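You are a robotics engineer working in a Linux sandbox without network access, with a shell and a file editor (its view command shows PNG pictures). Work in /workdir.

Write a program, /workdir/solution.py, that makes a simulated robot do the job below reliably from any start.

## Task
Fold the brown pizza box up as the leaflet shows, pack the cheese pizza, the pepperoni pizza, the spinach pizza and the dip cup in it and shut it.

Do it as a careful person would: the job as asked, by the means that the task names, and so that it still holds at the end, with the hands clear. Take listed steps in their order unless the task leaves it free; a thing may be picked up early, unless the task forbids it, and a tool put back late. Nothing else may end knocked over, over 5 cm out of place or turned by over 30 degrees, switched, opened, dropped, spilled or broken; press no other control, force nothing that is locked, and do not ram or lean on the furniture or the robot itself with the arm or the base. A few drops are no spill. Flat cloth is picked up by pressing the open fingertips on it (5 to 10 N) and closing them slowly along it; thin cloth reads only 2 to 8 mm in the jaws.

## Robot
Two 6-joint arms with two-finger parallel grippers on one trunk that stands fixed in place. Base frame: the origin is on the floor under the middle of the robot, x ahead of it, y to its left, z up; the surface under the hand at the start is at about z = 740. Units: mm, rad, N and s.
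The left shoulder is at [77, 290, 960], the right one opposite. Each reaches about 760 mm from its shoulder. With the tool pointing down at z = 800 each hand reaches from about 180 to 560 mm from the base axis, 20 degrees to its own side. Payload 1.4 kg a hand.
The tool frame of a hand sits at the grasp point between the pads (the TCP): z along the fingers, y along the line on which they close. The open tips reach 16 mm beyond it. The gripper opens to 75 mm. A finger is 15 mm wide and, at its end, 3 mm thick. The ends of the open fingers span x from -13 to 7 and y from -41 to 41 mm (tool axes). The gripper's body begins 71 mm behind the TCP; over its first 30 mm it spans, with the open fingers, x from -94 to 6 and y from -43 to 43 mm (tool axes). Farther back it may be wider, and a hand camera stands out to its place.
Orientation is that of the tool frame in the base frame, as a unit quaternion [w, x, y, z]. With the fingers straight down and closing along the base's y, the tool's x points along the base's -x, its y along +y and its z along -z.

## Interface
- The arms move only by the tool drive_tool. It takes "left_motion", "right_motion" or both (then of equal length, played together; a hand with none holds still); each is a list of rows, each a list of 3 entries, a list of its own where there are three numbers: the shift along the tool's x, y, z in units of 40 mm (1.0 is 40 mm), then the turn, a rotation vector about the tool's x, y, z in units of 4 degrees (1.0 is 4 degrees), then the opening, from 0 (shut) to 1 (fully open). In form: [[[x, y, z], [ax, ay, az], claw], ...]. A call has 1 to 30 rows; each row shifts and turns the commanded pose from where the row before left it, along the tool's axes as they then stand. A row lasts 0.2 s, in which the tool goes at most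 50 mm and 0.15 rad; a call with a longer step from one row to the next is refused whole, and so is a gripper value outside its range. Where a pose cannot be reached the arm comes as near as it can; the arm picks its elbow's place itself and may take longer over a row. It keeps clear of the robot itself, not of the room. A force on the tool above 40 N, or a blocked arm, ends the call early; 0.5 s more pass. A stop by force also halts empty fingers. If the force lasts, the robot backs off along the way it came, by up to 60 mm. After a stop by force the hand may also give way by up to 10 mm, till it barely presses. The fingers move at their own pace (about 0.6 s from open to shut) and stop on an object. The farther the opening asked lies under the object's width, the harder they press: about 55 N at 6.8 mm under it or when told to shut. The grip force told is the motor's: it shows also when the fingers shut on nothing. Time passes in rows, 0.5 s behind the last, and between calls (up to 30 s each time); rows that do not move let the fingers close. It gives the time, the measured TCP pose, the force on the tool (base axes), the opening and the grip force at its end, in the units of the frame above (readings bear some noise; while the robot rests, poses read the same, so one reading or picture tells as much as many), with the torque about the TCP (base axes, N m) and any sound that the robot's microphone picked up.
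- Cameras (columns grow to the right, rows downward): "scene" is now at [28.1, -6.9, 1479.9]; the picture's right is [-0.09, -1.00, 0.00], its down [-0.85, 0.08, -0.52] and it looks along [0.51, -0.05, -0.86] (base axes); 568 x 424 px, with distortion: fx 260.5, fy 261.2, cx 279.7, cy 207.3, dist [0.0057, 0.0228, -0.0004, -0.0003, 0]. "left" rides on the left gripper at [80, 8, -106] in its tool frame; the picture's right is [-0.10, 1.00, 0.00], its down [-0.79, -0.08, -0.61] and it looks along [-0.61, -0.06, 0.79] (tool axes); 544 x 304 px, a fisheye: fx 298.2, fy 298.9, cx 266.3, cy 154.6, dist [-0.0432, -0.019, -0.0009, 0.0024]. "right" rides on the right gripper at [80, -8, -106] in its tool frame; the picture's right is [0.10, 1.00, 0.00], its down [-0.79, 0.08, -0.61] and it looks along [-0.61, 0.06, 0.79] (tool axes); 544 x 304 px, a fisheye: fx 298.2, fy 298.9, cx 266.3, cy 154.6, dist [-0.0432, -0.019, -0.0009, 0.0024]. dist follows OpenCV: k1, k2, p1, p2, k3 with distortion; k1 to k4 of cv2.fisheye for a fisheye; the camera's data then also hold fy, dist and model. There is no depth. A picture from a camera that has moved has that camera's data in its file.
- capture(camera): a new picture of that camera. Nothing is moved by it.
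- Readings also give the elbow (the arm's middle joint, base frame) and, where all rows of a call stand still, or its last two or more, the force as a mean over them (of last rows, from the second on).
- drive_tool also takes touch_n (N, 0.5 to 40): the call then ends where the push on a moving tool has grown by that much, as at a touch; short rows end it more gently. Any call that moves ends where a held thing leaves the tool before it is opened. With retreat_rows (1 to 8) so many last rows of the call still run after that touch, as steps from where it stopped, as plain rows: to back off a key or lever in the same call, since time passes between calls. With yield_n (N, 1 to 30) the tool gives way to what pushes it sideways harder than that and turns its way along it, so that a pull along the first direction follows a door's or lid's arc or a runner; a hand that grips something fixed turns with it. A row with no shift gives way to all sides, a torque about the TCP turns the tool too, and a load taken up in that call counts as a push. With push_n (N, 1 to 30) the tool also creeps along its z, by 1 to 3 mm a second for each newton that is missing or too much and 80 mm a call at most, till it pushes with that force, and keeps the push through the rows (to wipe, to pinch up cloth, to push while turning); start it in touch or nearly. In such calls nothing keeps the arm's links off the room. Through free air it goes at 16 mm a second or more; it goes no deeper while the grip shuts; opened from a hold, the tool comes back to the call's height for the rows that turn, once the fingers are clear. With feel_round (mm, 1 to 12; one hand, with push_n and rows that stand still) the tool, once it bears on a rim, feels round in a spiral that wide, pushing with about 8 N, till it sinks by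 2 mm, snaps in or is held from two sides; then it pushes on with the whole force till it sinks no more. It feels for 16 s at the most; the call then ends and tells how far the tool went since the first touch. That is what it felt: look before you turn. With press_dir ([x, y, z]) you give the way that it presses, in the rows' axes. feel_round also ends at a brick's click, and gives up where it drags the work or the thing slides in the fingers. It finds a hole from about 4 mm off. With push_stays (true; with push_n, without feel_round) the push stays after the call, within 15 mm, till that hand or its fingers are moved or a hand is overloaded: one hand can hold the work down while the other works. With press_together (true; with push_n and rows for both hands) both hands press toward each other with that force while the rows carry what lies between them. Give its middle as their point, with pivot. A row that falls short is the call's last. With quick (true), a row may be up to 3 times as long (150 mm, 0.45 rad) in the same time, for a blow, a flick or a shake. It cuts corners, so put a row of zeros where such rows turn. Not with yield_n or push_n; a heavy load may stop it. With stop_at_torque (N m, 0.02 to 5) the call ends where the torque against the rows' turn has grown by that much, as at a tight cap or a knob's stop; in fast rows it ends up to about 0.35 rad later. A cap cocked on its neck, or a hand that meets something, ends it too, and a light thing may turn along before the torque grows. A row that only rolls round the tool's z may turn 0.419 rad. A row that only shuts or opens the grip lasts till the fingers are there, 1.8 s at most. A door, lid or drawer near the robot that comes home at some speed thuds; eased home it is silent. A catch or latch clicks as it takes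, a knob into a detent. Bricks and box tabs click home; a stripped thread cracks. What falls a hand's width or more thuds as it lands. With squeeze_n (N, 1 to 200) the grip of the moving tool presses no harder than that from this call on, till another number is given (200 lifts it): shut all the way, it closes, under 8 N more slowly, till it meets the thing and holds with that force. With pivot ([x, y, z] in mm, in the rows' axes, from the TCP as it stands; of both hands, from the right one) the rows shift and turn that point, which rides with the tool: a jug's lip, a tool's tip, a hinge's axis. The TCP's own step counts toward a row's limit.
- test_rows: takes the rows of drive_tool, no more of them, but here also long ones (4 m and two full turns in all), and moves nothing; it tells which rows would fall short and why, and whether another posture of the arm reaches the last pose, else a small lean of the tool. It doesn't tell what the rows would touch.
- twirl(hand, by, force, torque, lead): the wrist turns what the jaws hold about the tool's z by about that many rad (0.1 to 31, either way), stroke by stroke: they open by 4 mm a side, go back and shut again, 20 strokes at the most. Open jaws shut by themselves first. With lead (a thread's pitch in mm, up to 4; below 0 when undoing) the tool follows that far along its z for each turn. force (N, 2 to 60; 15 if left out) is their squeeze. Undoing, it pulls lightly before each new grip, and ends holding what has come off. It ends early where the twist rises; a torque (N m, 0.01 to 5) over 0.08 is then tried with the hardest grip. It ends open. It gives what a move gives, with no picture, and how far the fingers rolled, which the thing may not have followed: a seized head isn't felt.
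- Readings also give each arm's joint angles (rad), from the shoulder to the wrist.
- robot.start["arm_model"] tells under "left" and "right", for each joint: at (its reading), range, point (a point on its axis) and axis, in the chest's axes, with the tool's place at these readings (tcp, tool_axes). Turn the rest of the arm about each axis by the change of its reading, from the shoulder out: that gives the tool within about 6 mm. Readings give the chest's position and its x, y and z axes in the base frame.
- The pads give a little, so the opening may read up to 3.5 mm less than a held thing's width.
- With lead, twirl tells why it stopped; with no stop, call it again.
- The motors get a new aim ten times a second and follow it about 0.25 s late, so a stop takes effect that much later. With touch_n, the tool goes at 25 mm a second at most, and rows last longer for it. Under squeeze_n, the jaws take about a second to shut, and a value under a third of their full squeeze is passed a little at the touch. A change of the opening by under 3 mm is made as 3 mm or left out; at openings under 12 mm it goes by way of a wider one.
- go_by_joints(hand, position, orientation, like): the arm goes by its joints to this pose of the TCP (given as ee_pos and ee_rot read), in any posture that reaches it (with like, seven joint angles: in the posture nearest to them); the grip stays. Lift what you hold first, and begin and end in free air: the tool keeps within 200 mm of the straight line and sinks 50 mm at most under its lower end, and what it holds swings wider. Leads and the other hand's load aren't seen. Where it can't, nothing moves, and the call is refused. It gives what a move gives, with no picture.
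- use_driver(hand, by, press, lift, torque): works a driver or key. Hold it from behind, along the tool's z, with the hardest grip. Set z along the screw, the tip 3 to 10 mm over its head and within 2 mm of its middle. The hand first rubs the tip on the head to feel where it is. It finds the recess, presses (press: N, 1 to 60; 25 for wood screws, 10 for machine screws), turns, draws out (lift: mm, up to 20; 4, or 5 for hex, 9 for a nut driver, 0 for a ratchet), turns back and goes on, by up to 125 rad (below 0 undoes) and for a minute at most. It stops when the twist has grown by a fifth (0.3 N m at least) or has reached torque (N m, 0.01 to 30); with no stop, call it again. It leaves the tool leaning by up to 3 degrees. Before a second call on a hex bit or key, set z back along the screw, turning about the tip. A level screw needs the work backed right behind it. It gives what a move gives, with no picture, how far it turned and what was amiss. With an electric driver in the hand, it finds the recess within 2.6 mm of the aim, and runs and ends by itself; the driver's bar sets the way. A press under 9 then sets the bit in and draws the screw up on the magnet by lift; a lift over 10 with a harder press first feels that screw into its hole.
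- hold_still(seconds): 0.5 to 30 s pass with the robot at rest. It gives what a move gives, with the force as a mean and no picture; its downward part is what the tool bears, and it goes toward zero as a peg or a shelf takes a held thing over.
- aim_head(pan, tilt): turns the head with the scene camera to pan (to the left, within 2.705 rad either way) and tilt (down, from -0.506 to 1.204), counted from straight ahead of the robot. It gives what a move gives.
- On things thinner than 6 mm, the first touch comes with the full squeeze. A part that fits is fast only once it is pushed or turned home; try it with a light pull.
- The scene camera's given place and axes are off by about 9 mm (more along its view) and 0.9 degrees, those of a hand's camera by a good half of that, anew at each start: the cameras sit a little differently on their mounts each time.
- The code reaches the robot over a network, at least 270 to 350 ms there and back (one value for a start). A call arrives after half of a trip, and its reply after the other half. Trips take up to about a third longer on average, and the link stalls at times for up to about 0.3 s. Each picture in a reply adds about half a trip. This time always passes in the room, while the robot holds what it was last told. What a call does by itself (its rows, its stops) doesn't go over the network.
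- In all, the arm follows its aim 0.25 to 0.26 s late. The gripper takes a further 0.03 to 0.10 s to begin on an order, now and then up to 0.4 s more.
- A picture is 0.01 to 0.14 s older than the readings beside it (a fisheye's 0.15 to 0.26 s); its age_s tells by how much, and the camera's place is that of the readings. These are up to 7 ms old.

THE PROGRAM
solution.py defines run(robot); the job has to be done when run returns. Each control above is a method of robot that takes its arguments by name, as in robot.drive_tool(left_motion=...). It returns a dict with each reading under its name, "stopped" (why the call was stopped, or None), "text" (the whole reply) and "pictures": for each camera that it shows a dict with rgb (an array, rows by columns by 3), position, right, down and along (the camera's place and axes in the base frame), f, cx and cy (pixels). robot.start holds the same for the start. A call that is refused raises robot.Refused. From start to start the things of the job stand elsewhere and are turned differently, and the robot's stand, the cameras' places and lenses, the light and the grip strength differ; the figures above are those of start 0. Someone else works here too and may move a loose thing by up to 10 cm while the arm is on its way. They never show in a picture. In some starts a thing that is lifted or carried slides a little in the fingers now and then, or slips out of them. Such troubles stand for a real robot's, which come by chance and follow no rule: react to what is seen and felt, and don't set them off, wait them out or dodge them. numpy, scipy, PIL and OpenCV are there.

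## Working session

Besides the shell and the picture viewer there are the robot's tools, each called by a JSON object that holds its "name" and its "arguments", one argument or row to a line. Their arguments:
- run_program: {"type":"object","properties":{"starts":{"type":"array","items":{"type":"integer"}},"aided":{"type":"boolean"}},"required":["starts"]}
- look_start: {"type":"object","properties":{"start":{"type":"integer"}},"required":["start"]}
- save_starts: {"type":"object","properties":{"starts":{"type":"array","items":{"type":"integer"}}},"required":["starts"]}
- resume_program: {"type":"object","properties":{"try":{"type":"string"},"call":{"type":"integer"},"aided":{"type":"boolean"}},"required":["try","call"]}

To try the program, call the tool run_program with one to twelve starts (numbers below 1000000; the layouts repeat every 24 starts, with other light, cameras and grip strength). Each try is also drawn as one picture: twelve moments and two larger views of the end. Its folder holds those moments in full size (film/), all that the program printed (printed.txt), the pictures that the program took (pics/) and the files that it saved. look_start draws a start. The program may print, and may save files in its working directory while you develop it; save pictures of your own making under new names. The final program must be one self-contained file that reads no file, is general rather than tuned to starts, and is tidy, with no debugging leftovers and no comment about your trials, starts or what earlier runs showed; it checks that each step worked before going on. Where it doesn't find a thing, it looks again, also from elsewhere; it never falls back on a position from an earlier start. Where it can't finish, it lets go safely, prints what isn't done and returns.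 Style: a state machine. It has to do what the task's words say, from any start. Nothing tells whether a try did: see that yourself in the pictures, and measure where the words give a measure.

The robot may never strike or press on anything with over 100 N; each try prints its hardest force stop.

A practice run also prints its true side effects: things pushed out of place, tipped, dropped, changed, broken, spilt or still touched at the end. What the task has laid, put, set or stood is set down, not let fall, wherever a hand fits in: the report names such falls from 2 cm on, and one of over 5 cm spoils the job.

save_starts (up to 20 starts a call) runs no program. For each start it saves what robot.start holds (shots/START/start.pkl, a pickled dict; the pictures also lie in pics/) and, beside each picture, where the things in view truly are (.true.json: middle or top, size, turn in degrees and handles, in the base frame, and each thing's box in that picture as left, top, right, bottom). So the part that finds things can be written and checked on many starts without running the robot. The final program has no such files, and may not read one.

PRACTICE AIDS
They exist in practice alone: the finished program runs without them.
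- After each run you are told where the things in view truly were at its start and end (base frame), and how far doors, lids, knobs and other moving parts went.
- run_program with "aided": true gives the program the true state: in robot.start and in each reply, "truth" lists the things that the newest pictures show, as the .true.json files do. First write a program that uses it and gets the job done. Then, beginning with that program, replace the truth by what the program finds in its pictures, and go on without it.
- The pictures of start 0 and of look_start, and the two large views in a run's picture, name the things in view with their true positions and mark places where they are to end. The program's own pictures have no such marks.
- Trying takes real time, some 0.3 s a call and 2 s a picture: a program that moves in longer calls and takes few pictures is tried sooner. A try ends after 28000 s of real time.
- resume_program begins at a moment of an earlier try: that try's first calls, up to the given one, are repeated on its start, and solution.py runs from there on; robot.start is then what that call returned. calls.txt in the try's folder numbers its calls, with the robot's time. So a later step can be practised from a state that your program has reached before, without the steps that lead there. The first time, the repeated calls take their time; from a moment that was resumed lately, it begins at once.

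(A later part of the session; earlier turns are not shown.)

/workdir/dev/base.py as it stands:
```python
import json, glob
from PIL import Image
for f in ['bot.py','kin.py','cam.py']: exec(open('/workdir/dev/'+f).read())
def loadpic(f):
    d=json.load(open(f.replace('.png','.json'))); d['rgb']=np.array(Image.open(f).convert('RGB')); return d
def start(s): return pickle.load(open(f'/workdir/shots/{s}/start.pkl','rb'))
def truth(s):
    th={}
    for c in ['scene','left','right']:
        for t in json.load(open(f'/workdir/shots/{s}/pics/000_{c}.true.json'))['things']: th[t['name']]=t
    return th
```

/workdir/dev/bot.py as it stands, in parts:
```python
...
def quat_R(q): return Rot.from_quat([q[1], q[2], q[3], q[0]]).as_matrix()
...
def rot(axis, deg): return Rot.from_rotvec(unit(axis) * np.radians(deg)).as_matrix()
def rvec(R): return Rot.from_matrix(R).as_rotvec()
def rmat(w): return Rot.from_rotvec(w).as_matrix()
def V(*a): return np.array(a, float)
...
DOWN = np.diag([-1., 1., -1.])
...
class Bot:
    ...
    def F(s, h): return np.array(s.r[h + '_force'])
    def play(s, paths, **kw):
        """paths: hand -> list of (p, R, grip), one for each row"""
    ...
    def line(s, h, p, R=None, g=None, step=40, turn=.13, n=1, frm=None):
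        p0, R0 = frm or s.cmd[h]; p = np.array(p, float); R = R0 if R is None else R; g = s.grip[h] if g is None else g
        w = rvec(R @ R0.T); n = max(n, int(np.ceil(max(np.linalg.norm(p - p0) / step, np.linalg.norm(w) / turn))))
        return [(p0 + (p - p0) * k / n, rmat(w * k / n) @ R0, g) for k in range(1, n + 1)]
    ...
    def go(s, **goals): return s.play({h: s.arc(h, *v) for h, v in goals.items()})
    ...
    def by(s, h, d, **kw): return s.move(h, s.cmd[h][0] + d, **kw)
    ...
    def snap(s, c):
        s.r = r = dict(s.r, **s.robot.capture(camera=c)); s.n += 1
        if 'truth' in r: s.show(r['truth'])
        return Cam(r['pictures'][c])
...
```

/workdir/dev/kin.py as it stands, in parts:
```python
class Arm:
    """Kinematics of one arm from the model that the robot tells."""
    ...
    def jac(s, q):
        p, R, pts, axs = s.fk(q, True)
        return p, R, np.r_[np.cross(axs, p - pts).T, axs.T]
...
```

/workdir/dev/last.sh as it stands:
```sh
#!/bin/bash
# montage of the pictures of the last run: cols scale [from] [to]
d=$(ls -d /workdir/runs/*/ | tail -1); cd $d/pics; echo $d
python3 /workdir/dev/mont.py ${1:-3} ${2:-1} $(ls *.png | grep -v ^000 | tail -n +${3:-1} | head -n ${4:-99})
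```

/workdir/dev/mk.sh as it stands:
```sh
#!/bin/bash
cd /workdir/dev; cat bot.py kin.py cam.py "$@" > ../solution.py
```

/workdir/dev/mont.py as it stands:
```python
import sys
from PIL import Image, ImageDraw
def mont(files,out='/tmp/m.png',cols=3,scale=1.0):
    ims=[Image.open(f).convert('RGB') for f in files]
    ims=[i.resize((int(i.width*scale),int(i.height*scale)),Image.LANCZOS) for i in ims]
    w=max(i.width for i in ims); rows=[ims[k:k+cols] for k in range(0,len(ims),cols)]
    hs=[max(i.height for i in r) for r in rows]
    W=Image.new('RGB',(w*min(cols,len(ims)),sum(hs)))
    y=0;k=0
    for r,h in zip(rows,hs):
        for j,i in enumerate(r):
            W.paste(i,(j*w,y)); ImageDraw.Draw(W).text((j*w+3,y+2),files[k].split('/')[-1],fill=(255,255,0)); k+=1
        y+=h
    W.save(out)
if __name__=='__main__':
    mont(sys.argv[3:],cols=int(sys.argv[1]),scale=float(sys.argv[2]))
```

View /workdir/runs/015_start4/film.png

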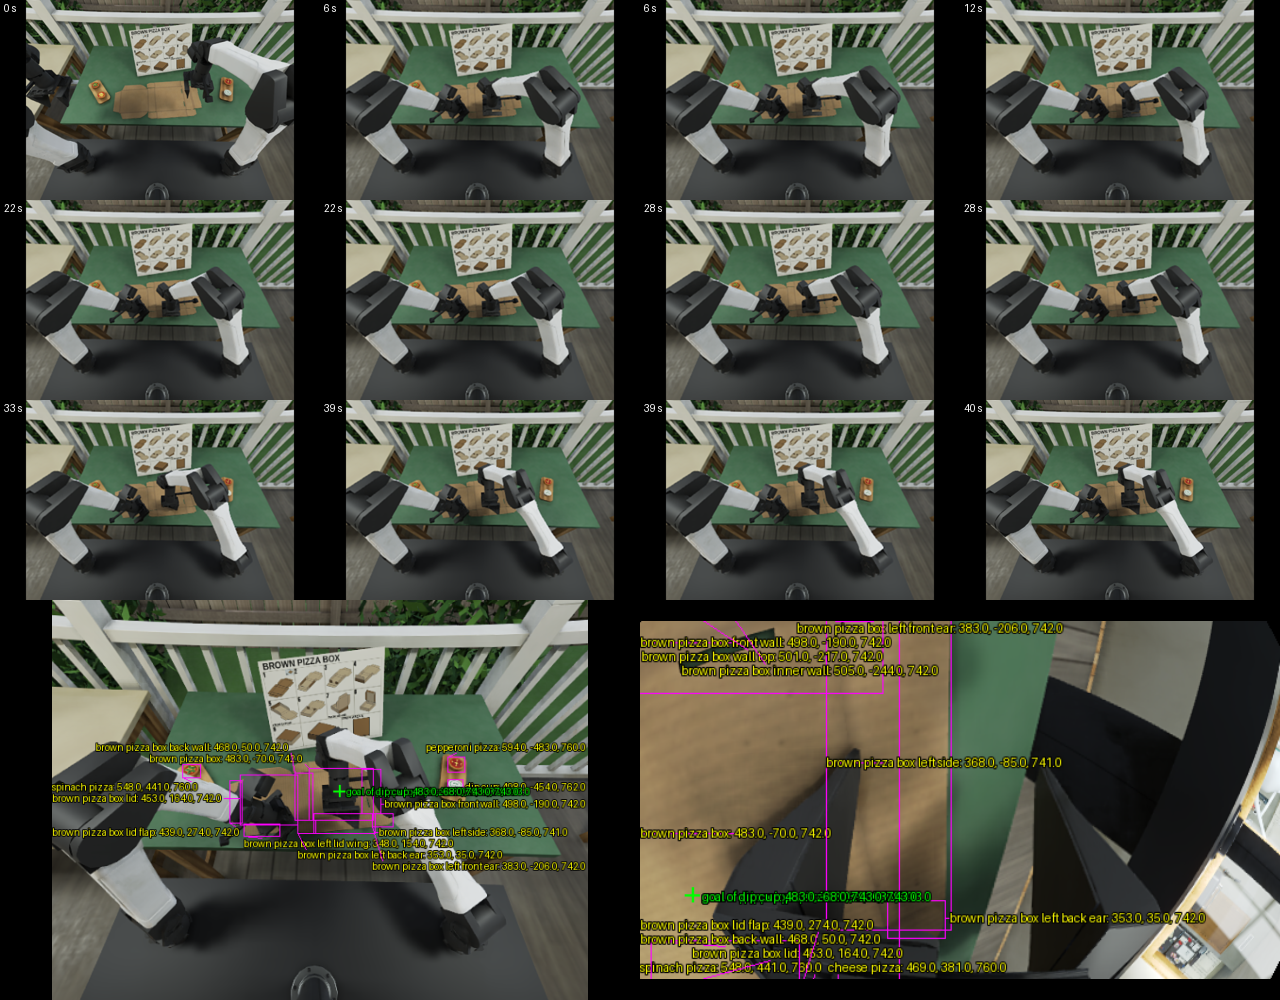

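```bash
cd /workdir/dev; cat > /tmp/id.py <<'E'
exec(open('/workdir/dev/base.py').read())
import os
np.set_printoptions(precision=3, suppress=True, linewidth=200)
D=[];T=[]
for d in sorted(glob.glob('/workdir/runs/0*')):
    if not os.path.exists(d+'/log.pkl'): continue
    s=int(d.split('start')[1]); m=start(s)['arm_model']
    for h,p,R,kw,r in pickle.load(open(d+'/log.pkl','rb')):
        if 'push_n' in kw: continue
        A=Arm(m[h],V(0,0,960)); q=np.array(r[h+'_joint angles'])[Arm.USED]
        pm,Rm,J=A.jac(q); pm=np.array(r[h+'_ee_pos']); Rm=quat_R(r[h+'_ee_rot'])
        e=np.r_[p-pm,rvec(R@Rm.T)]
        if np.linalg.norm(e[:3])>14: continue
        dq=np.linalg.solve(J,e); Jm=J.copy(); Jm[:3]/=1000
        tau=-Jm.T@np.r_[r[h+'_force'],r[h+'_moment']]
        D.append(dq);T.append(tau)
D=np.array(D);T=np.array(T);print(len(D))
import matplotlib
E
sed -i '$d' /tmp/id.py; cat >> /tmp/id.py <<'E'
img=np.full((500,900,3),255,np.uint8)
for j in range(6):
    ok=np.ones(len(D),bool)
    for it in range(5):
        c=np.polyfit(D[ok,j],T[ok,j],1); res=T[:,j]-np.polyval(c,D[:,j]); ok=np.abs(res)<2.5*res[ok].std()
    print(j,'kp',c,'res',res[ok].std(),ok.sum(),'tau pct',np.percentile(T[:,j],[5,25,50,75,95]),'dq deg',np.degrees(np.percentile(D[:,j],[5,25,50,75,95])))
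    x0,y0=(j%3)*300+150,(j//3)*250+125; sx=140/np.abs(D[:,j]).max(); sy=115/np.abs(T[:,j]).max()
    cv2.line(img,(x0-145,y0),(x0+145,y0),(200,200,200));cv2.line(img,(x0,y0-120),(x0,y0+120),(200,200,200))
    for a,b in zip(D[:,j],T[:,j]): cv2.circle(img,(int(x0+a*sx),int(y0-b*sy)),2,(0,0,200),-1)
cv2.imwrite('/tmp/m.png',img)
E
python3 /tmp/id.py
```

```text
14
0 kp [110.556  -0.192] res 0.28950460881827295 14 tau pct [-1.017 -0.352 -0.162  0.074  0.162] dq deg [-0.226 -0.117 -0.035  0.09   0.208]
1 kp [44.443  0.752] res 1.6004800411553313 14 tau pct [-0.841 -0.337  0.442  1.862  3.622] dq deg [-0.333 -0.158 -0.009  0.272  1.002]
2 kp [49.794 -0.299] res 0.8540968712171471 13 tau pct [-1.932 -1.568 -0.573  0.419  1.677] dq deg [-2.219 -0.676 -0.264 -0.048  0.312]
3 kp [-21.199  -0.642] res 0.3943009737646824 14 tau pct [-1.532 -1.221 -1.076 -0.121  0.309] dq deg [-1.419 -0.892 -0.036  1.732  2.719]
4 kp [2.089 0.043] res 0.11861489660368689 14 tau pct [-0.077 -0.037  0.005  0.07   0.294] dq deg [-0.65  -0.49  -0.145  0.385  0.684]
5 kp [-4.746 -0.236] res 0.10429446764841942 14 tau pct [-0.306 -0.254 -0.209 -0.072 -0.007] dq deg [-1.376 -0.848 -0.699 -0.418 -0.33 ]
```

```bash
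cd /workdir/dev; cat > e6.py <<'E'
def run(robot):
    b = Bot(robot); b.verbose = False
    t = [t for t in robot.start['truth'] if t['name'] == 'brown pizza box'][0]; c = V(*t['centre'][:2], 740); B = rot(Z, t['yaw']); print(t)
    W = lambda x, y, z: c + B @ V(x, y, z)
    b.go(left=(V(300, 550, 950), rot(Z, 40) @ DOWN, 1.), right=(V(300, -550, 950), rot(Z, -40) @ DOWN, 1.))
    b.snap('scene')
    for h, s, pts in (('right', -1, [(-70, -140), (70, -140), (0, -110), (-70, 40)]), ('left', 1, [(-70, 130), (60, 130), (-70, 300), (60, 300), (0, 250)])):
        for x, y in pts:
            T = W(x, y, 0); az = np.degrees(np.arctan2(T[1] - s * 300, T[0] - 60))
            R = rot(Z, az) @ rot(Y, 25) @ DOWN
            cam = T - R @ V(-.61, -s * .06, .79) * (190 if x else 260) - rot(Z, az) @ X * 10
            p = cam - R @ V(80, s * 8, -106)
            b.go(**{h: (p, R, 1.)}); b.by(h, 0 * Z, n=2); b.snap(h)
        b.go(**{h: (V(300, s * 550, 950), rot(Z, 40 * s) @ DOWN, 1.)})
    # stiffness
    for p in (V(400, -330, 790), V(330, -200, 790)):
        az = np.degrees(np.arctan2(p[1] + 300, p[0] - 60))
        p = V(330, -330, 790) if p[0] == 400 else V(450, -130, 790)
        az = np.degrees(np.arctan2(p[1] + 300, p[0] - 60)); Q = rot(Z, az)
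        b.go(right=(p + 60 * Z, Q @ DOWN, 0.)); b.by('right', -85 * Z)
        for k in range(40):
            b.by('right', -1 * Z, n=1)
            if b.F('right')[2] > 20: break
        for d in (X, Y):
            for sg in (1,) * 4 + (-1,) * 8 + (1,) * 4: b.by('right', Q @ d * sg)
        for k in range(20): b.by('right', 1 * Z)
        b.by('right', 60 * Z)
E
./mk.sh e6.py; python3 - <<'E'
exec(open('/workdir/dev/base.py').read())
for s in range(24):
    t=truth(s); b=t.get('brown pizza box')
    print(s, b and (b['centre'][:2],b['yaw']), [(k[:3],t[k]['centre'][:2]) for k in ['cheese pizza','spinach pizza','pepperoni pizza','dip cup'] if k in t])
E
```

```text
0 ([489.0, -39.0], 17.0) [('che', [430.0, 383.0]), ('spi', [528.0, 368.0]), ('pep', [512.0, -386.0]), ('dip', [416.0, -415.0])]
1 ([479.0, -20.0], 19.0) [('che', [494.0, 480.0]), ('spi', [394.0, 481.0]), ('pep', [490.0, -421.0]), ('dip', [513.0, -324.0])]
2 ([403.0, -132.0], 5.0) [('che', [681.0, 343.0]), ('spi', [584.0, 317.0]), ('pep', [583.0, -446.0]), ('dip', [507.0, -380.0])]
3 ([499.0, 74.0], 4.0) [('che', [417.0, 507.0]), ('spi', [466.0, 595.0]), ('pep', [495.0, -275.0]), ('dip', [405.0, -317.0])]
4 ([466.0, -72.0], 5.0) [('che', [469.0, 381.0]), ('spi', [548.0, 441.0]), ('pep', [594.0, -483.0]), ('dip', [498.0, -454.0])]
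5 ([475.0, -179.0], -4.0) [('che', [622.0, 470.0]), ('spi', [686.0, 393.0]), ('pep', [465.0, -477.0]), ('dip', [552.0, -427.0])]
6 ([503.0, -32.0], -16.0) [('che', [511.0, 449.0]), ('spi', [430.0, 508.0]), ('pep', [588.0, -313.0]), ('dip', [490.0, -334.0])]
7 ([450.0, 131.0], 35.0) [('che', [500.0, 495.0]), ('spi', [411.0, 540.0]), ('pep', [542.0, -323.0]), ('dip', [638.0, -296.0])]
8 ([393.0, -63.0], -3.0) [('che', [529.0, 551.0]), ('spi', [436.0, 514.0]), ('pep', [603.0, -350.0]), ('dip', [513.0, -394.0])]
9 ([472.0, 31.0], 20.0) [('che', [572.0, 441.0]), ('spi', [569.0, 541.0]), ('pep', [467.0, -396.0]), ('dip', [545.0, -459.0])]
10 ([379.0, -66.0], 11.0) [('che', [440.0, 418.0]), ('spi', [429.0, 517.0]), ('pep', [405.0, -429.0]), ('dip', [496.0, -388.0])]
11 ([413.0, -70.0], 4.0) [('che', [599.0, 459.0]), ('spi', [527.0, 529.0]), ('pep', [579.0, -386.0]), ('dip', [483.0, -358.0])]
12 ([496.0, 67.0], 29.0) [('che', [571.0, 489.0]), ('spi', [476.0, 521.0]), ('pep', [508.0, -423.0]), ('dip', [569.0, -343.0])]
13 ([415.0, -120.0], 16.0) [('che', [473.0, 366.0]), ('spi', [407.0, 441.0]), ('pep', [462.0, -565.0]), ('dip', [488.0, -468.0])]
14 ([489.0, 6.0], 20.0) [('che', [615.0, 368.0]), ('spi', [631.0, 269.0]), ('pep', [544.0, -515.0]), ('dip', [449.0, -483.0])]
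15 ([383.0, -132.0], 19.0) [('che', [348.0, 320.0]), ('spi', [440.0, 360.0]), ('pep', [419.0, -471.0]), ('dip', [380.0, -564.0])]
16 ([499.0, -128.0], -18.0) [('che', [525.0, 417.0]), ('spi', [450.0, 483.0]), ('pep', [681.0, -421.0]), ('dip', [586.0, -391.0])]
17 ([476.0, -64.0], -14.0) [('che', [675.0, 439.0]), ('spi', [773.0, 417.0]), ('pep', [669.0, -486.0]), ('dip', [588.0, -428.0])]
18 ([430.0, -139.0], 22.0) [('che', [414.0, 321.0]), ('spi', [314.0, 324.0]), ('pep', [406.0, -433.0]), ('dip', [500.0, -469.0])]
19 ([525.0, -142.0], 18.0) [('che', [516.0, 361.0]), ('spi', [431.0, 308.0]), ('pep', [553.0, -434.0]), ('dip', [486.0, -508.0])]
20 ([391.0, 47.0], -150.0) [('che', [578.0, 297.0]), ('spi', [674.0, 325.0]), ('pep', [604.0, -421.0]), ('dip', [513.0, -462.0])]
21 ([492.0, -14.0], 167.0) [('che', [494.0, 420.0]), ('spi', [397.0, 395.0]), ('pep', [419.0, -482.0]), ('dip', [516.0, -458.0])]
22 ([389.0, -41.0], -6.0) [('che', [390.0, 484.0]), ('spi', [413.0, 581.0]), ('pep', [436.0, -376.0]), ('dip', [396.0, -468.0])]
23 ([483.0, -64.0], 13.0) [('che', [473.0, 388.0]), ('spi', [567.0, 423.0]), ('pep', [441.0, -492.0]), ('dip', [528.0, -541.0])]
```

{"name": "run_program", "arguments": {
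  "starts": [4],
  "aided": true
}}

```text
start 4: the program ran to its end; ended at 200 s after 175 calls; force stops 0; side effects: none; picture: runs/016_start4/film.png
truly, at the start (base frame, mm): brown pizza box middle [466.0, -72.0, 741.0], turned 5.0 degrees; cheese pizza middle [469.0, 381.0, 760.0], turned -53.0 degrees; brown pizza box inside top [466.0, -70.0, 743.0], turned 5.0 degrees; pepperoni pizza middle [594.0, -483.0, 760.0], turned 113.0 degrees; spinach pizza middle [548.0, 441.0, 760.0], turned 27.0 degrees; dip cup middle [498.0, -454.0, 762.0], turned 73.0 degrees; brown pizza box left front ear middle [362.0, -204.0, 741.0], turned to -0.0 degrees (shut 90.0, open 0.0); brown pizza box left side middle [351.0, -82.0, 741.0], turned to 0.0 degrees (shut 90.0, open 0.0); brown pizza box front wall middle [477.0, -192.0, 741.0], turned to -0.0 degrees (shut 90.0, open 0.0); brown pizza box wall top middle [479.0, -219.0, 741.0], turned to -0.0 degrees (shut 90.0, open 0.0); brown pizza box inner wall middle [482.0, -246.0, 741.0], turned to 0.0 degrees (shut 90.0, open 0.0); brown pizza box left back ear middle [340.0, 37.0, 741.0], turned to 0.0 degrees (shut 90.0, open 0.0); brown pizza box right front ear middle [592.0, -183.0, 741.0], turned to -0.0 degrees (shut 90.0, open 0.0); brown pizza box back wall middle [454.0, 49.0, 741.0], turned to -0.0 degrees (shut 90.0, open 0.0); brown pizza box right side middle [581.0, -61.0, 741.0], turned to 0.0 degrees (shut 90.0, open 0.0); brown pizza box lid flap middle [433.0, 274.0, 741.0], turned to 0.0 degrees (shut 90.0, open 0.0)
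truly, at the end (base frame, mm): brown pizza box middle [485.0, -51.0, 742.0], turned 4.0 degrees; cheese pizza middle [469.0, 381.0, 760.0], turned -53.0 degrees; brown pizza box inside top [485.0, -49.0, 743.0], turned 4.0 degrees; pepperoni pizza middle [594.0, -483.0, 760.0], turned 113.0 degrees; spinach pizza middle [548.0, 441.0, 760.0], turned 27.0 degrees; dip cup middle [498.0, -454.0, 762.0], turned 73.0 degrees; brown pizza box front wall middle [493.0, -171.0, 741.0], turned to -0.0 degrees (shut 90.0, open 0.0); brown pizza box wall top middle [494.0, -198.0, 741.0], turned to 0.0 degrees (shut 90.0, open 0.0); brown pizza box left front ear middle [377.0, -180.0, 742.0], turned to 0.0 degrees (shut 90.0, open 0.0); brown pizza box inner wall middle [496.0, -225.0, 742.0], turned to -0.0 degrees (shut 90.0, open 0.0); brown pizza box left side middle [369.0, -58.0, 742.0], turned to 0.0 degrees (shut 90.0, open 0.0); brown pizza box right front ear middle [608.0, -165.0, 742.0], turned to 0.0 degrees (shut 90.0, open 0.0); brown pizza box right side middle [600.0, -43.0, 742.0], turned to 0.0 degrees (shut 90.0, open 0.0); brown pizza box back wall middle [477.0, 70.0, 741.0], turned to -0.0 degrees (shut 90.0, open 0.0); brown pizza box left back ear middle [362.0, 62.0, 742.0], turned to 0.0 degrees (shut 90.0, open 0.0); brown pizza box right back ear middle [592.0, 77.0, 742.0], turned to 0.0 degrees (shut 90.0, open 0.0)
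truly, parts that move: brown pizza box left front ear turns from 90 (shut) to 0 (open) degrees: -0 at the start, -0 to -0 on the way, 0 at the end; brown pizza box left side turns from 90 (shut) to 0 (open) degrees: 0 at the start, 0 to 0 on the way, 0 at the end; brown pizza box front wall turns from 90 (shut) to 0 (open) degrees: -0 at the start, -0 to 0.1 on the way, -0 at the end; brown pizza box wall top turns from 90 (shut) to 0 (open) degrees: -0 at the start, -0 to -0 on the way, 0 at the end; brown pizza box inner wall turns from 90 (shut) to 0 (open) degrees: 0 at the start, 0 to 0 on the way, -0 at the end; brown pizza box left back ear turns from 90 (shut) to 0 (open) degrees: 0 at the start, 0 to 0 on the way, 0 at the end; brown pizza box right front ear turns from 90 (shut) to 0 (open) degrees: -0 at the start, -0 to -0 on the way, 0 at the end; brown pizza box back wall turns from 90 (shut) to 0 (open) degrees: -0 at the start, -0 to -0 on the way, -0 at the end
{'name': 'brown pizza box', 'centre': [466.0, -72.0, 741.0], 'size': [183.0, 193.0, 3.0], 'yaw': 5.0, 'tilt': 0, 'foot_top_z': [740.0, 743.0]}
#2 TRUTH [([466.0, -72.0, 741.0], 5.0, 0)] {}
#5 TRUTH [([466.0, -72.0, 741.0], 5.0, 0)] {}
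   unreachable right [ 525.1 -213.3  795.1] 80.71545950293442
#8 TRUTH [([466.0, -72.0, 741.0], 5.0, 0)] {}
   unreachable right [ 439.9 -199.6  863.3] 86.66765373344737
#11 TRUTH [([466.0, -72.0, 741.0], 5.0, 0)] {}
   unreachable right [376.1 -55.7 795.1] 91.89409090233906
#14 TRUTH [([461.0, -66.0, 741.0], 5.0, 0)] {}
   unreachable left [368.   68.6 795.1] 53.90328930374461
#18 TRUTH [([462.0, -70.0, 742.0], 5.0, 0)] {}
   unreachable left [494.8  76.8 795.1] 82.47828039046277
#21 TRUTH [([479.0, -59.0, 742.0], 6.0, 0)] {}
#24 TRUTH [([479.0, -57.0, 742.0], 6.0, 0)] {}
   unreachable left [476.5 239.1 795.1] 75.34854760936706
#27 TRUTH [([485.0, -51.0, 742.0], 4.0, 0)] {}
   unreachable left [409.2 196.2 863.3] 69.7597598622651
#30 TRUTH [([485.0, -50.0, 742.0], 4.0, 0)] {}
```

```bash
cd /workdir/dev; ./last.sh 3 1 2; cat > /tmp/id2.py <<'E'
exec(open('/workdir/dev/base.py').read())
np.set_printoptions(precision=2, suppress=True, linewidth=200)
m=start(4)['arm_model']; L=pickle.load(open('/workdir/runs/016_start4/log.pkl','rb'))
A=Arm(m['right'],V(0,0,960)); D=[];T=[];S=[]
for i,(h,p,R,kw,r) in enumerate(L):
    if h!='right' or r['right_width']>5: continue
    q=np.array(r[h+'_joint angles'])[Arm.USED]
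    pm,Rm,J=A.jac(q); pm=np.array(r[h+'_ee_pos']); Rm=quat_R(r[h+'_ee_rot'])
    dq=np.linalg.solve(J,np.r_[p-pm,rvec(R@Rm.T)]); Jm=J.copy(); Jm[:3]/=1000
    tau=-Jm.T@np.r_[r[h+'_force'],r[h+'_moment']]; D.append(dq);T.append(tau)
    if i%3==0 and p[0]>400: print(i,p,pm,r[h+'_force'],np.degrees(dq),tau)
D=np.array(D);T=np.array(T)
for j in range(6):
    c=np.polyfit(D[:,j],T[:,j],1); print(j,c,np.std(T[:,j]-np.polyval(c,D[:,j])))
E
python3 /tmp/id2.py
```

```text
/workdir/runs/016_start4/
93 [ 450. -130.  850.] [ 455.8 -128.7  845.4] [-5.9, -1.6, 0.6] [ 0.31 -0.47 -0.03  1.65  0.47  0.18] [-0.4  -0.43 -1.59 -1.47  0.09 -0.02]
96 [ 450. -130.  763.] [ 449.1 -130.5  761.9] [-3.3, -1.8, 2.3] [ 0.18 -0.4   0.41 -0.5   0.45  0.06] [ 0.13  0.12 -0.93 -1.07 -0.03  0.02]
99 [ 450. -130.  760.] [ 449.7 -130.4  759.6] [-0.6, 0.0, 2.1] [ 0.23 -0.32  0.46 -0.5   0.54  0.11] [-0.09  0.68  0.14 -0.29  0.08 -0.02]
102 [ 450. -130.  757.] [ 449.6 -130.3  758.4] [-0.7, 0.2, 7.9] [ 0.19 -0.26  0.77 -1.    0.45  0.07] [-0.22  3.08  1.24 -0.51  0.06 -0.  ]
105 [ 450. -130.  754.] [ 449.5 -130.7  757.8] [-0.1, 1.1, 11.1] [ 0.23  0.05  0.74 -1.29  0.45  0.11] [-0.51  4.52  2.1  -0.48  0.18  0.01]
108 [ 450. -130.  751.] [ 449.4 -130.   757.2] [-1.5, -0.8, 15.0] [ 0.15  0.15  1.13 -1.88  0.47  0.03] [ 0.06  5.71  2.14 -1.12 -0.01 -0.  ]
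111 [ 450. -130.  748.] [ 449.3 -130.4  756.8] [4.6, 3.0, 19.5] [ 0.2   0.37  1.32 -2.41  0.5   0.08] [-0.42  8.91  5.35  0.31  0.17 -0.02]
114 [ 451.83 -129.2   747.  ] [ 449.3 -130.5  756.5] [-2.2, -0.6, 20.6] [ 0.19  0.65  0.88 -2.5   0.43  0.07] [-0.15  7.99  3.07 -1.42  0.09 -0.01]
117 [ 452.75 -128.8   747.  ] [ 449.2 -130.2  756.6] [3.2, 2.0, 19.2] [ 0.18  0.4   1.3  -3.11  0.52  0.07] [-0.28  8.6   4.81  0.01  0.11  0.01]
120 [ 450. -130.  747.] [ 449.  -130.5  756.5] [3.5, 2.4, 21.1] [ 0.21  0.28  1.63 -2.85  0.54  0.1 ] [-0.38  9.35  5.23 -0.04  0.13 -0.  ]
123 [ 447.25 -131.2   747.  ] [ 448.2 -130.7  756.4] [3.9, 1.9, 20.7] [ 0.19  0.52  1.29 -2.05  0.52  0.07] [-0.08  9.15  5.21  0.02  0.02 -0.02]
126 [ 448.17 -130.8   747.  ] [ 448.6 -130.5  756.5] [-1.2, 0.4, 21.1] [ 0.18  0.65  1.05 -1.94  0.52  0.06] [-0.38  8.32  3.51 -1.2   0.17 -0.03]
129 [ 449.6  -129.08  747.  ] [ 448.8 -130.2  756.6] [3.5, 1.6, 22.1] [ 0.28  0.43  1.38 -2.64  0.52  0.17] [-0.05  9.67  5.3  -0.17  0.03  0.01]
132 [ 448.4  -126.33  747.  ] [ 447.9 -128.4  756.4] [-0.5, -0.4, 20.8] [ 0.33  0.53  1.15 -2.42  0.38  0.44] [ 0.05  8.33  3.62 -1.08  0.01  0.02]
135 [ 449.6  -129.08  747.  ] [ 448.6 -130.   756.4] [-2.0, -0.5, 19.8] [ 0.2   0.4   1.37 -2.63  0.41  0.19] [-0.19  7.66  2.96 -1.36  0.09  0.02]
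138 [ 450.8  -131.83  747.  ] [ 449.  -131.1  756.5] [2.8, 3.7, 21.3] [ 0.04  0.46  1.29 -2.58  0.52 -0.19] [-1.01  9.35  5.19 -0.11  0.35 -0.07]
141 [ 451.2  -132.75  747.  ] [ 449.3 -131.4  756.5] [-2.6, 0.8, 20.5] [ 0.09  0.49  1.23 -2.49  0.86 -0.27] [-0.79  7.95  3.09 -1.38  0.24 -0.05]
144 [ 450. -130.  747.] [ 448.8 -130.2  756.5] [-0.7, -0.1, 20.8] [ 0.28  0.49  1.25 -2.5   0.85  0.17] [-0.13  8.34  3.61 -1.08  0.1   0.03]
147 [ 450. -130.  750.] [ 448.8 -129.9  757.3] [4.1, 1.9, 16.7] [ 0.24  0.22  1.23 -2.21  0.86  0.13] [-0.08  7.71  4.65  0.34  0.04  0.02]
150 [ 450. -130.  753.] [ 448.8 -129.5  757.7] [-2.9, -1.0, 13.7] [ 0.2  -0.1   1.21 -1.87  0.86  0.09] [-0.1   4.98  1.5  -1.32  0.09 -0.02]
153 [ 450. -130.  756.] [ 449.1 -129.7  758.1] [4.9, 2.6, 11.1] [ 0.23 -0.3   0.98 -1.33  0.83  0.11] [-0.21  5.57  3.9   0.78  0.12  0.  ]
156 [ 450. -130.  759.] [ 449.3 -129.8  758.8] [2.1, 1.7, 5.5] [ 0.24 -0.46  0.75 -0.82  0.81  0.13] [-0.33  2.77  1.93  0.39  0.16 -0.  ]
159 [ 450. -130.  762.] [ 449.2 -129.6  759.4] [0.0, -0.6, 1.2] [ 0.21 -0.72  0.65 -0.47  0.81  0.1 ] [ 0.21  0.47  0.17 -0.08 -0.06  0.04]
162 [ 450. -130.  765.] [ 449.5 -130.1  760.2] [3.7, 1.7, -2.3] [ 0.24 -0.87  0.42  0.    0.68  0.12] [-0.03 -0.11  0.98  1.09  0.03 -0.  ]
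165 [ 450. -130.  827.] [ 452.6 -129.1  820.1] [0.6, -0.5, -2.6] [ 0.23 -1.2   0.59  0.6   0.58  0.22] [ 0.26 -0.96 -0.36  0.25 -0.08  0.07]
0 [39.42 -0.24] 0.26693942995285536
1 [366.04   4.66] 1.293510133764701
2 [198.42  -0.16] 1.2116492251046296
3 [14.92  0.02] 0.6050892899897868
4 [ 9.15 -0.02] 0.11112906348577888
5 [ 7.35 -0.01] 0.02955562864811834
```

View /tmp/m.png

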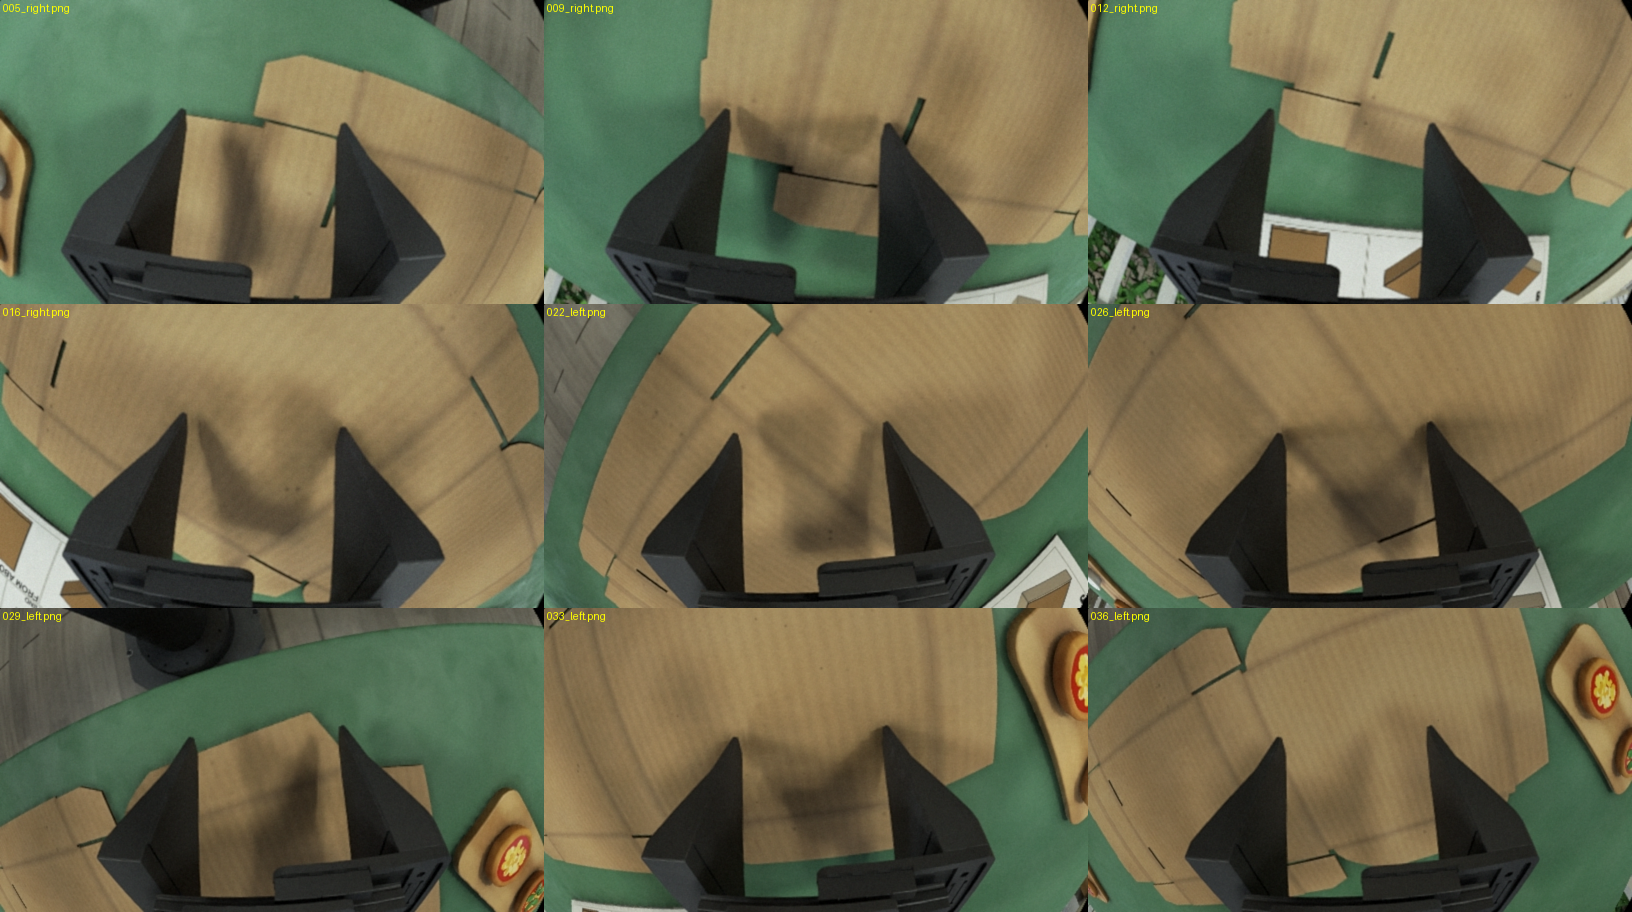

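```bash
cd /workdir/dev; cat > e7.py <<'E'
def run(robot):
    b = Bot(robot); b.verbose = False
    b.go(left=(V(300, 550, 950), rot(Z, 40) @ DOWN, 1.))
    p = V(400, -330, 790); az = np.degrees(np.arctan2(p[1] + 300, p[0] - 60)); Q = rot(Z, az); h = 'right'
    def mv(p, R):
        l = b.line(h, p, R); b.play({h: l + l[-1:] * 3})
    R0 = Q @ DOWN
    b.go(right=(p + 40 * Z, R0, 0.))
    rng = np.random.default_rng(0)
    for k in range(25):
        mv(p + 40 * Z + rng.uniform(-1, 1, 3) * (20 if k < 15 else 4), rmat(rng.uniform(-1, 1, 3) * (.1 if k < 15 else .02)) @ R0)
    mv(p, R0); b.by(h, -25 * Z)
    for k in range(40):
        mv(b.cmd[h][0] - 2 * Z, R0)
        if b.F(h)[2] > 24: break
    p0 = b.cmd[h][0]
    for d in (X, Y):
        for a in (1, 2, 3, 2, 1, 0, -1, -2, -3, -2, -1, 0): mv(p0 + Q @ d * a * 2.5, R0)
    for d in (X, Y, Z):
        for a in (1, 2, 3, 2, 1, 0, -1, -2, -3, -2, -1, 0): mv(p0, rot(Q @ d, a * 3) @ R0)
    b.by(h, 60 * Z)
E
./mk.sh e7.py; cat > /tmp/id2.py <<'E'
exec(open('/workdir/dev/base.py').read())
np.set_printoptions(precision=2, suppress=True, linewidth=200)
m=start(4)['arm_model']; L=pickle.load(open(sorted(glob.glob('/workdir/runs/*/'))[-1]+'log.pkl','rb'))
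A=Arm(m['right'],V(0,0,960)); D=[];T=[];S=[]
for i,(h,p,R,kw,r) in enumerate(L):
    if h!='right': continue
    q=np.array(r[h+'_joint angles'])[Arm.USED]
    pm,Rm,J=A.jac(q); pm=np.array(r[h+'_ee_pos']); Rm=quat_R(r[h+'_ee_rot'])
    dq=np.linalg.solve(J,np.r_[p-pm,rvec(R@Rm.T)]); Jm=J.copy(); Jm[:3]/=1000
    tau=-Jm.T@np.r_[r[h+'_force'],r[h+'_moment']]; D.append(dq);T.append(tau)
    if i%2==0: print(i,p.round(0),pm,r[h+'_force'],np.degrees(dq).round(1),tau.round(1))
D=np.array(D);T=np.array(T)
for j in range(6):
    c=np.polyfit(D[30:,j],T[30:,j],1); print(j,c,np.std(T[30:,j]-np.polyval(c,D[30:,j])), 'free dq',np.degrees(D[1:25,j].mean()),np.degrees(D[1:25,j].std()),T[1:25,j].mean(),T[1:25,j].std())
print(Jm)
E
```

```text
(no output)
```

{"name": "run_program", "arguments": {
  "starts": [4]
}}

```text
start 4: the program ran to its end; ended at 166 s after 101 calls; force stops 0; side effects: none; picture: runs/017_start4/film.png
truly, at the start (base frame, mm): brown pizza box middle [466.0, -72.0, 741.0], turned 5.0 degrees; cheese pizza middle [469.0, 381.0, 760.0], turned -53.0 degrees; brown pizza box inside top [466.0, -70.0, 743.0], turned 5.0 degrees; pepperoni pizza middle [594.0, -483.0, 760.0], turned 113.0 degrees; spinach pizza middle [548.0, 441.0, 760.0], turned 27.0 degrees; dip cup middle [498.0, -454.0, 762.0], turned 73.0 degrees; brown pizza box left front ear middle [362.0, -204.0, 741.0], turned to -0.0 degrees (shut 90.0, open 0.0); brown pizza box left side middle [351.0, -82.0, 741.0], turned to 0.0 degrees (shut 90.0, open 0.0); brown pizza box front wall middle [477.0, -192.0, 741.0], turned to -0.0 degrees (shut 90.0, open 0.0); brown pizza box wall top middle [479.0, -219.0, 741.0], turned to -0.0 degrees (shut 90.0, open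 0.0); brown pizza box inner wall middle [482.0, -246.0, 741.0], turned to 0.0 degrees (shut 90.0, open 0.0); brown pizza box left back ear middle [340.0, 37.0, 741.0], turned to 0.0 degrees (shut 90.0, open 0.0); brown pizza box right front ear middle [592.0, -183.0, 741.0], turned to -0.0 degrees (shut 90.0, open 0.0); brown pizza box back wall middle [454.0, 49.0, 741.0], turned to -0.0 degrees (shut 90.0, open 0.0); brown pizza box right side middle [581.0, -61.0, 741.0], turned to 0.0 degrees (shut 90.0, open 0.0); brown pizza box lid flap middle [433.0, 274.0, 741.0], turned to 0.0 degrees (shut 90.0, open 0.0)
truly, at the end (base frame, mm): brown pizza box middle [466.0, -72.0, 741.0], turned 5.0 degrees; cheese pizza middle [469.0, 381.0, 760.0], turned -53.0 degrees; brown pizza box inside top [466.0, -70.0, 743.0], turned 5.0 degrees; pepperoni pizza middle [594.0, -483.0, 760.0], turned 113.0 degrees; spinach pizza middle [548.0, 441.0, 760.0], turned 27.0 degrees; dip cup middle [498.0, -454.0, 762.0], turned 73.0 degrees; brown pizza box inner wall middle [482.0, -246.0, 741.0], turned to 0.0 degrees (shut 90.0, open 0.0); brown pizza box left front ear middle [362.0, -204.0, 741.0], turned to -0.0 degrees (shut 90.0, open 0.0); brown pizza box wall top middle [479.0, -219.0, 741.0], turned to -0.0 degrees (shut 90.0, open 0.0); brown pizza box front wall middle [477.0, -192.0, 741.0], turned to -0.0 degrees (shut 90.0, open 0.0); serving board middle [546.0, -468.0, 746.0], turned 73.0 degrees; brown pizza box right front ear middle [592.0, -183.0, 741.0], turned to -0.0 degrees (shut 90.0, open 0.0); brown pizza box left side middle [351.0, -82.0, 741.0], turned to 0.0 degrees (shut 90.0, open 0.0); serving board middle [508.0, 411.0, 746.0], turned -53.0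 degrees; brown pizza box right side middle [581.0, -61.0, 741.0], turned to 0.0 degrees (shut 90.0, open 0.0); brown pizza box lid flap middle [433.0, 274.0, 741.0], turned to 0.0 degrees (shut 90.0, open 0.0)
truly, parts that move: brown pizza box left front ear turns from 90 (shut) to 0 (open) degrees: -0 at the start, -0 to -0 on the way, -0 at the end; brown pizza box left side turns from 90 (shut) to 0 (open) degrees: 0 at the start, 0 to 0 on the way, 0 at the end; brown pizza box front wall turns from 90 (shut) to 0 (open) degrees: -0 at the start, -0 to -0 on the way, -0 at the end; brown pizza box wall top turns from 90 (shut) to 0 (open) degrees: -0 at the start, -0 to -0 on the way, -0 at the end; brown pizza box inner wall turns from 90 (shut) to 0 (open) degrees: 0 at the start, 0 to 0 on the way, 0 at the end; brown pizza box left back ear turns from 90 (shut) to 0 (open) degrees: 0 at the start, 0 to 0 on the way, 0 at the end; brown pizza box right front ear turns from 90 (shut) to 0 (open) degrees: -0 at the start, -0 to -0 on the way, -0 at the end; brown pizza box back wall turns from 90 (shut) to 0 (open) degrees: -0 at the start, -0 to -0 on the way, -0 at the end
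```

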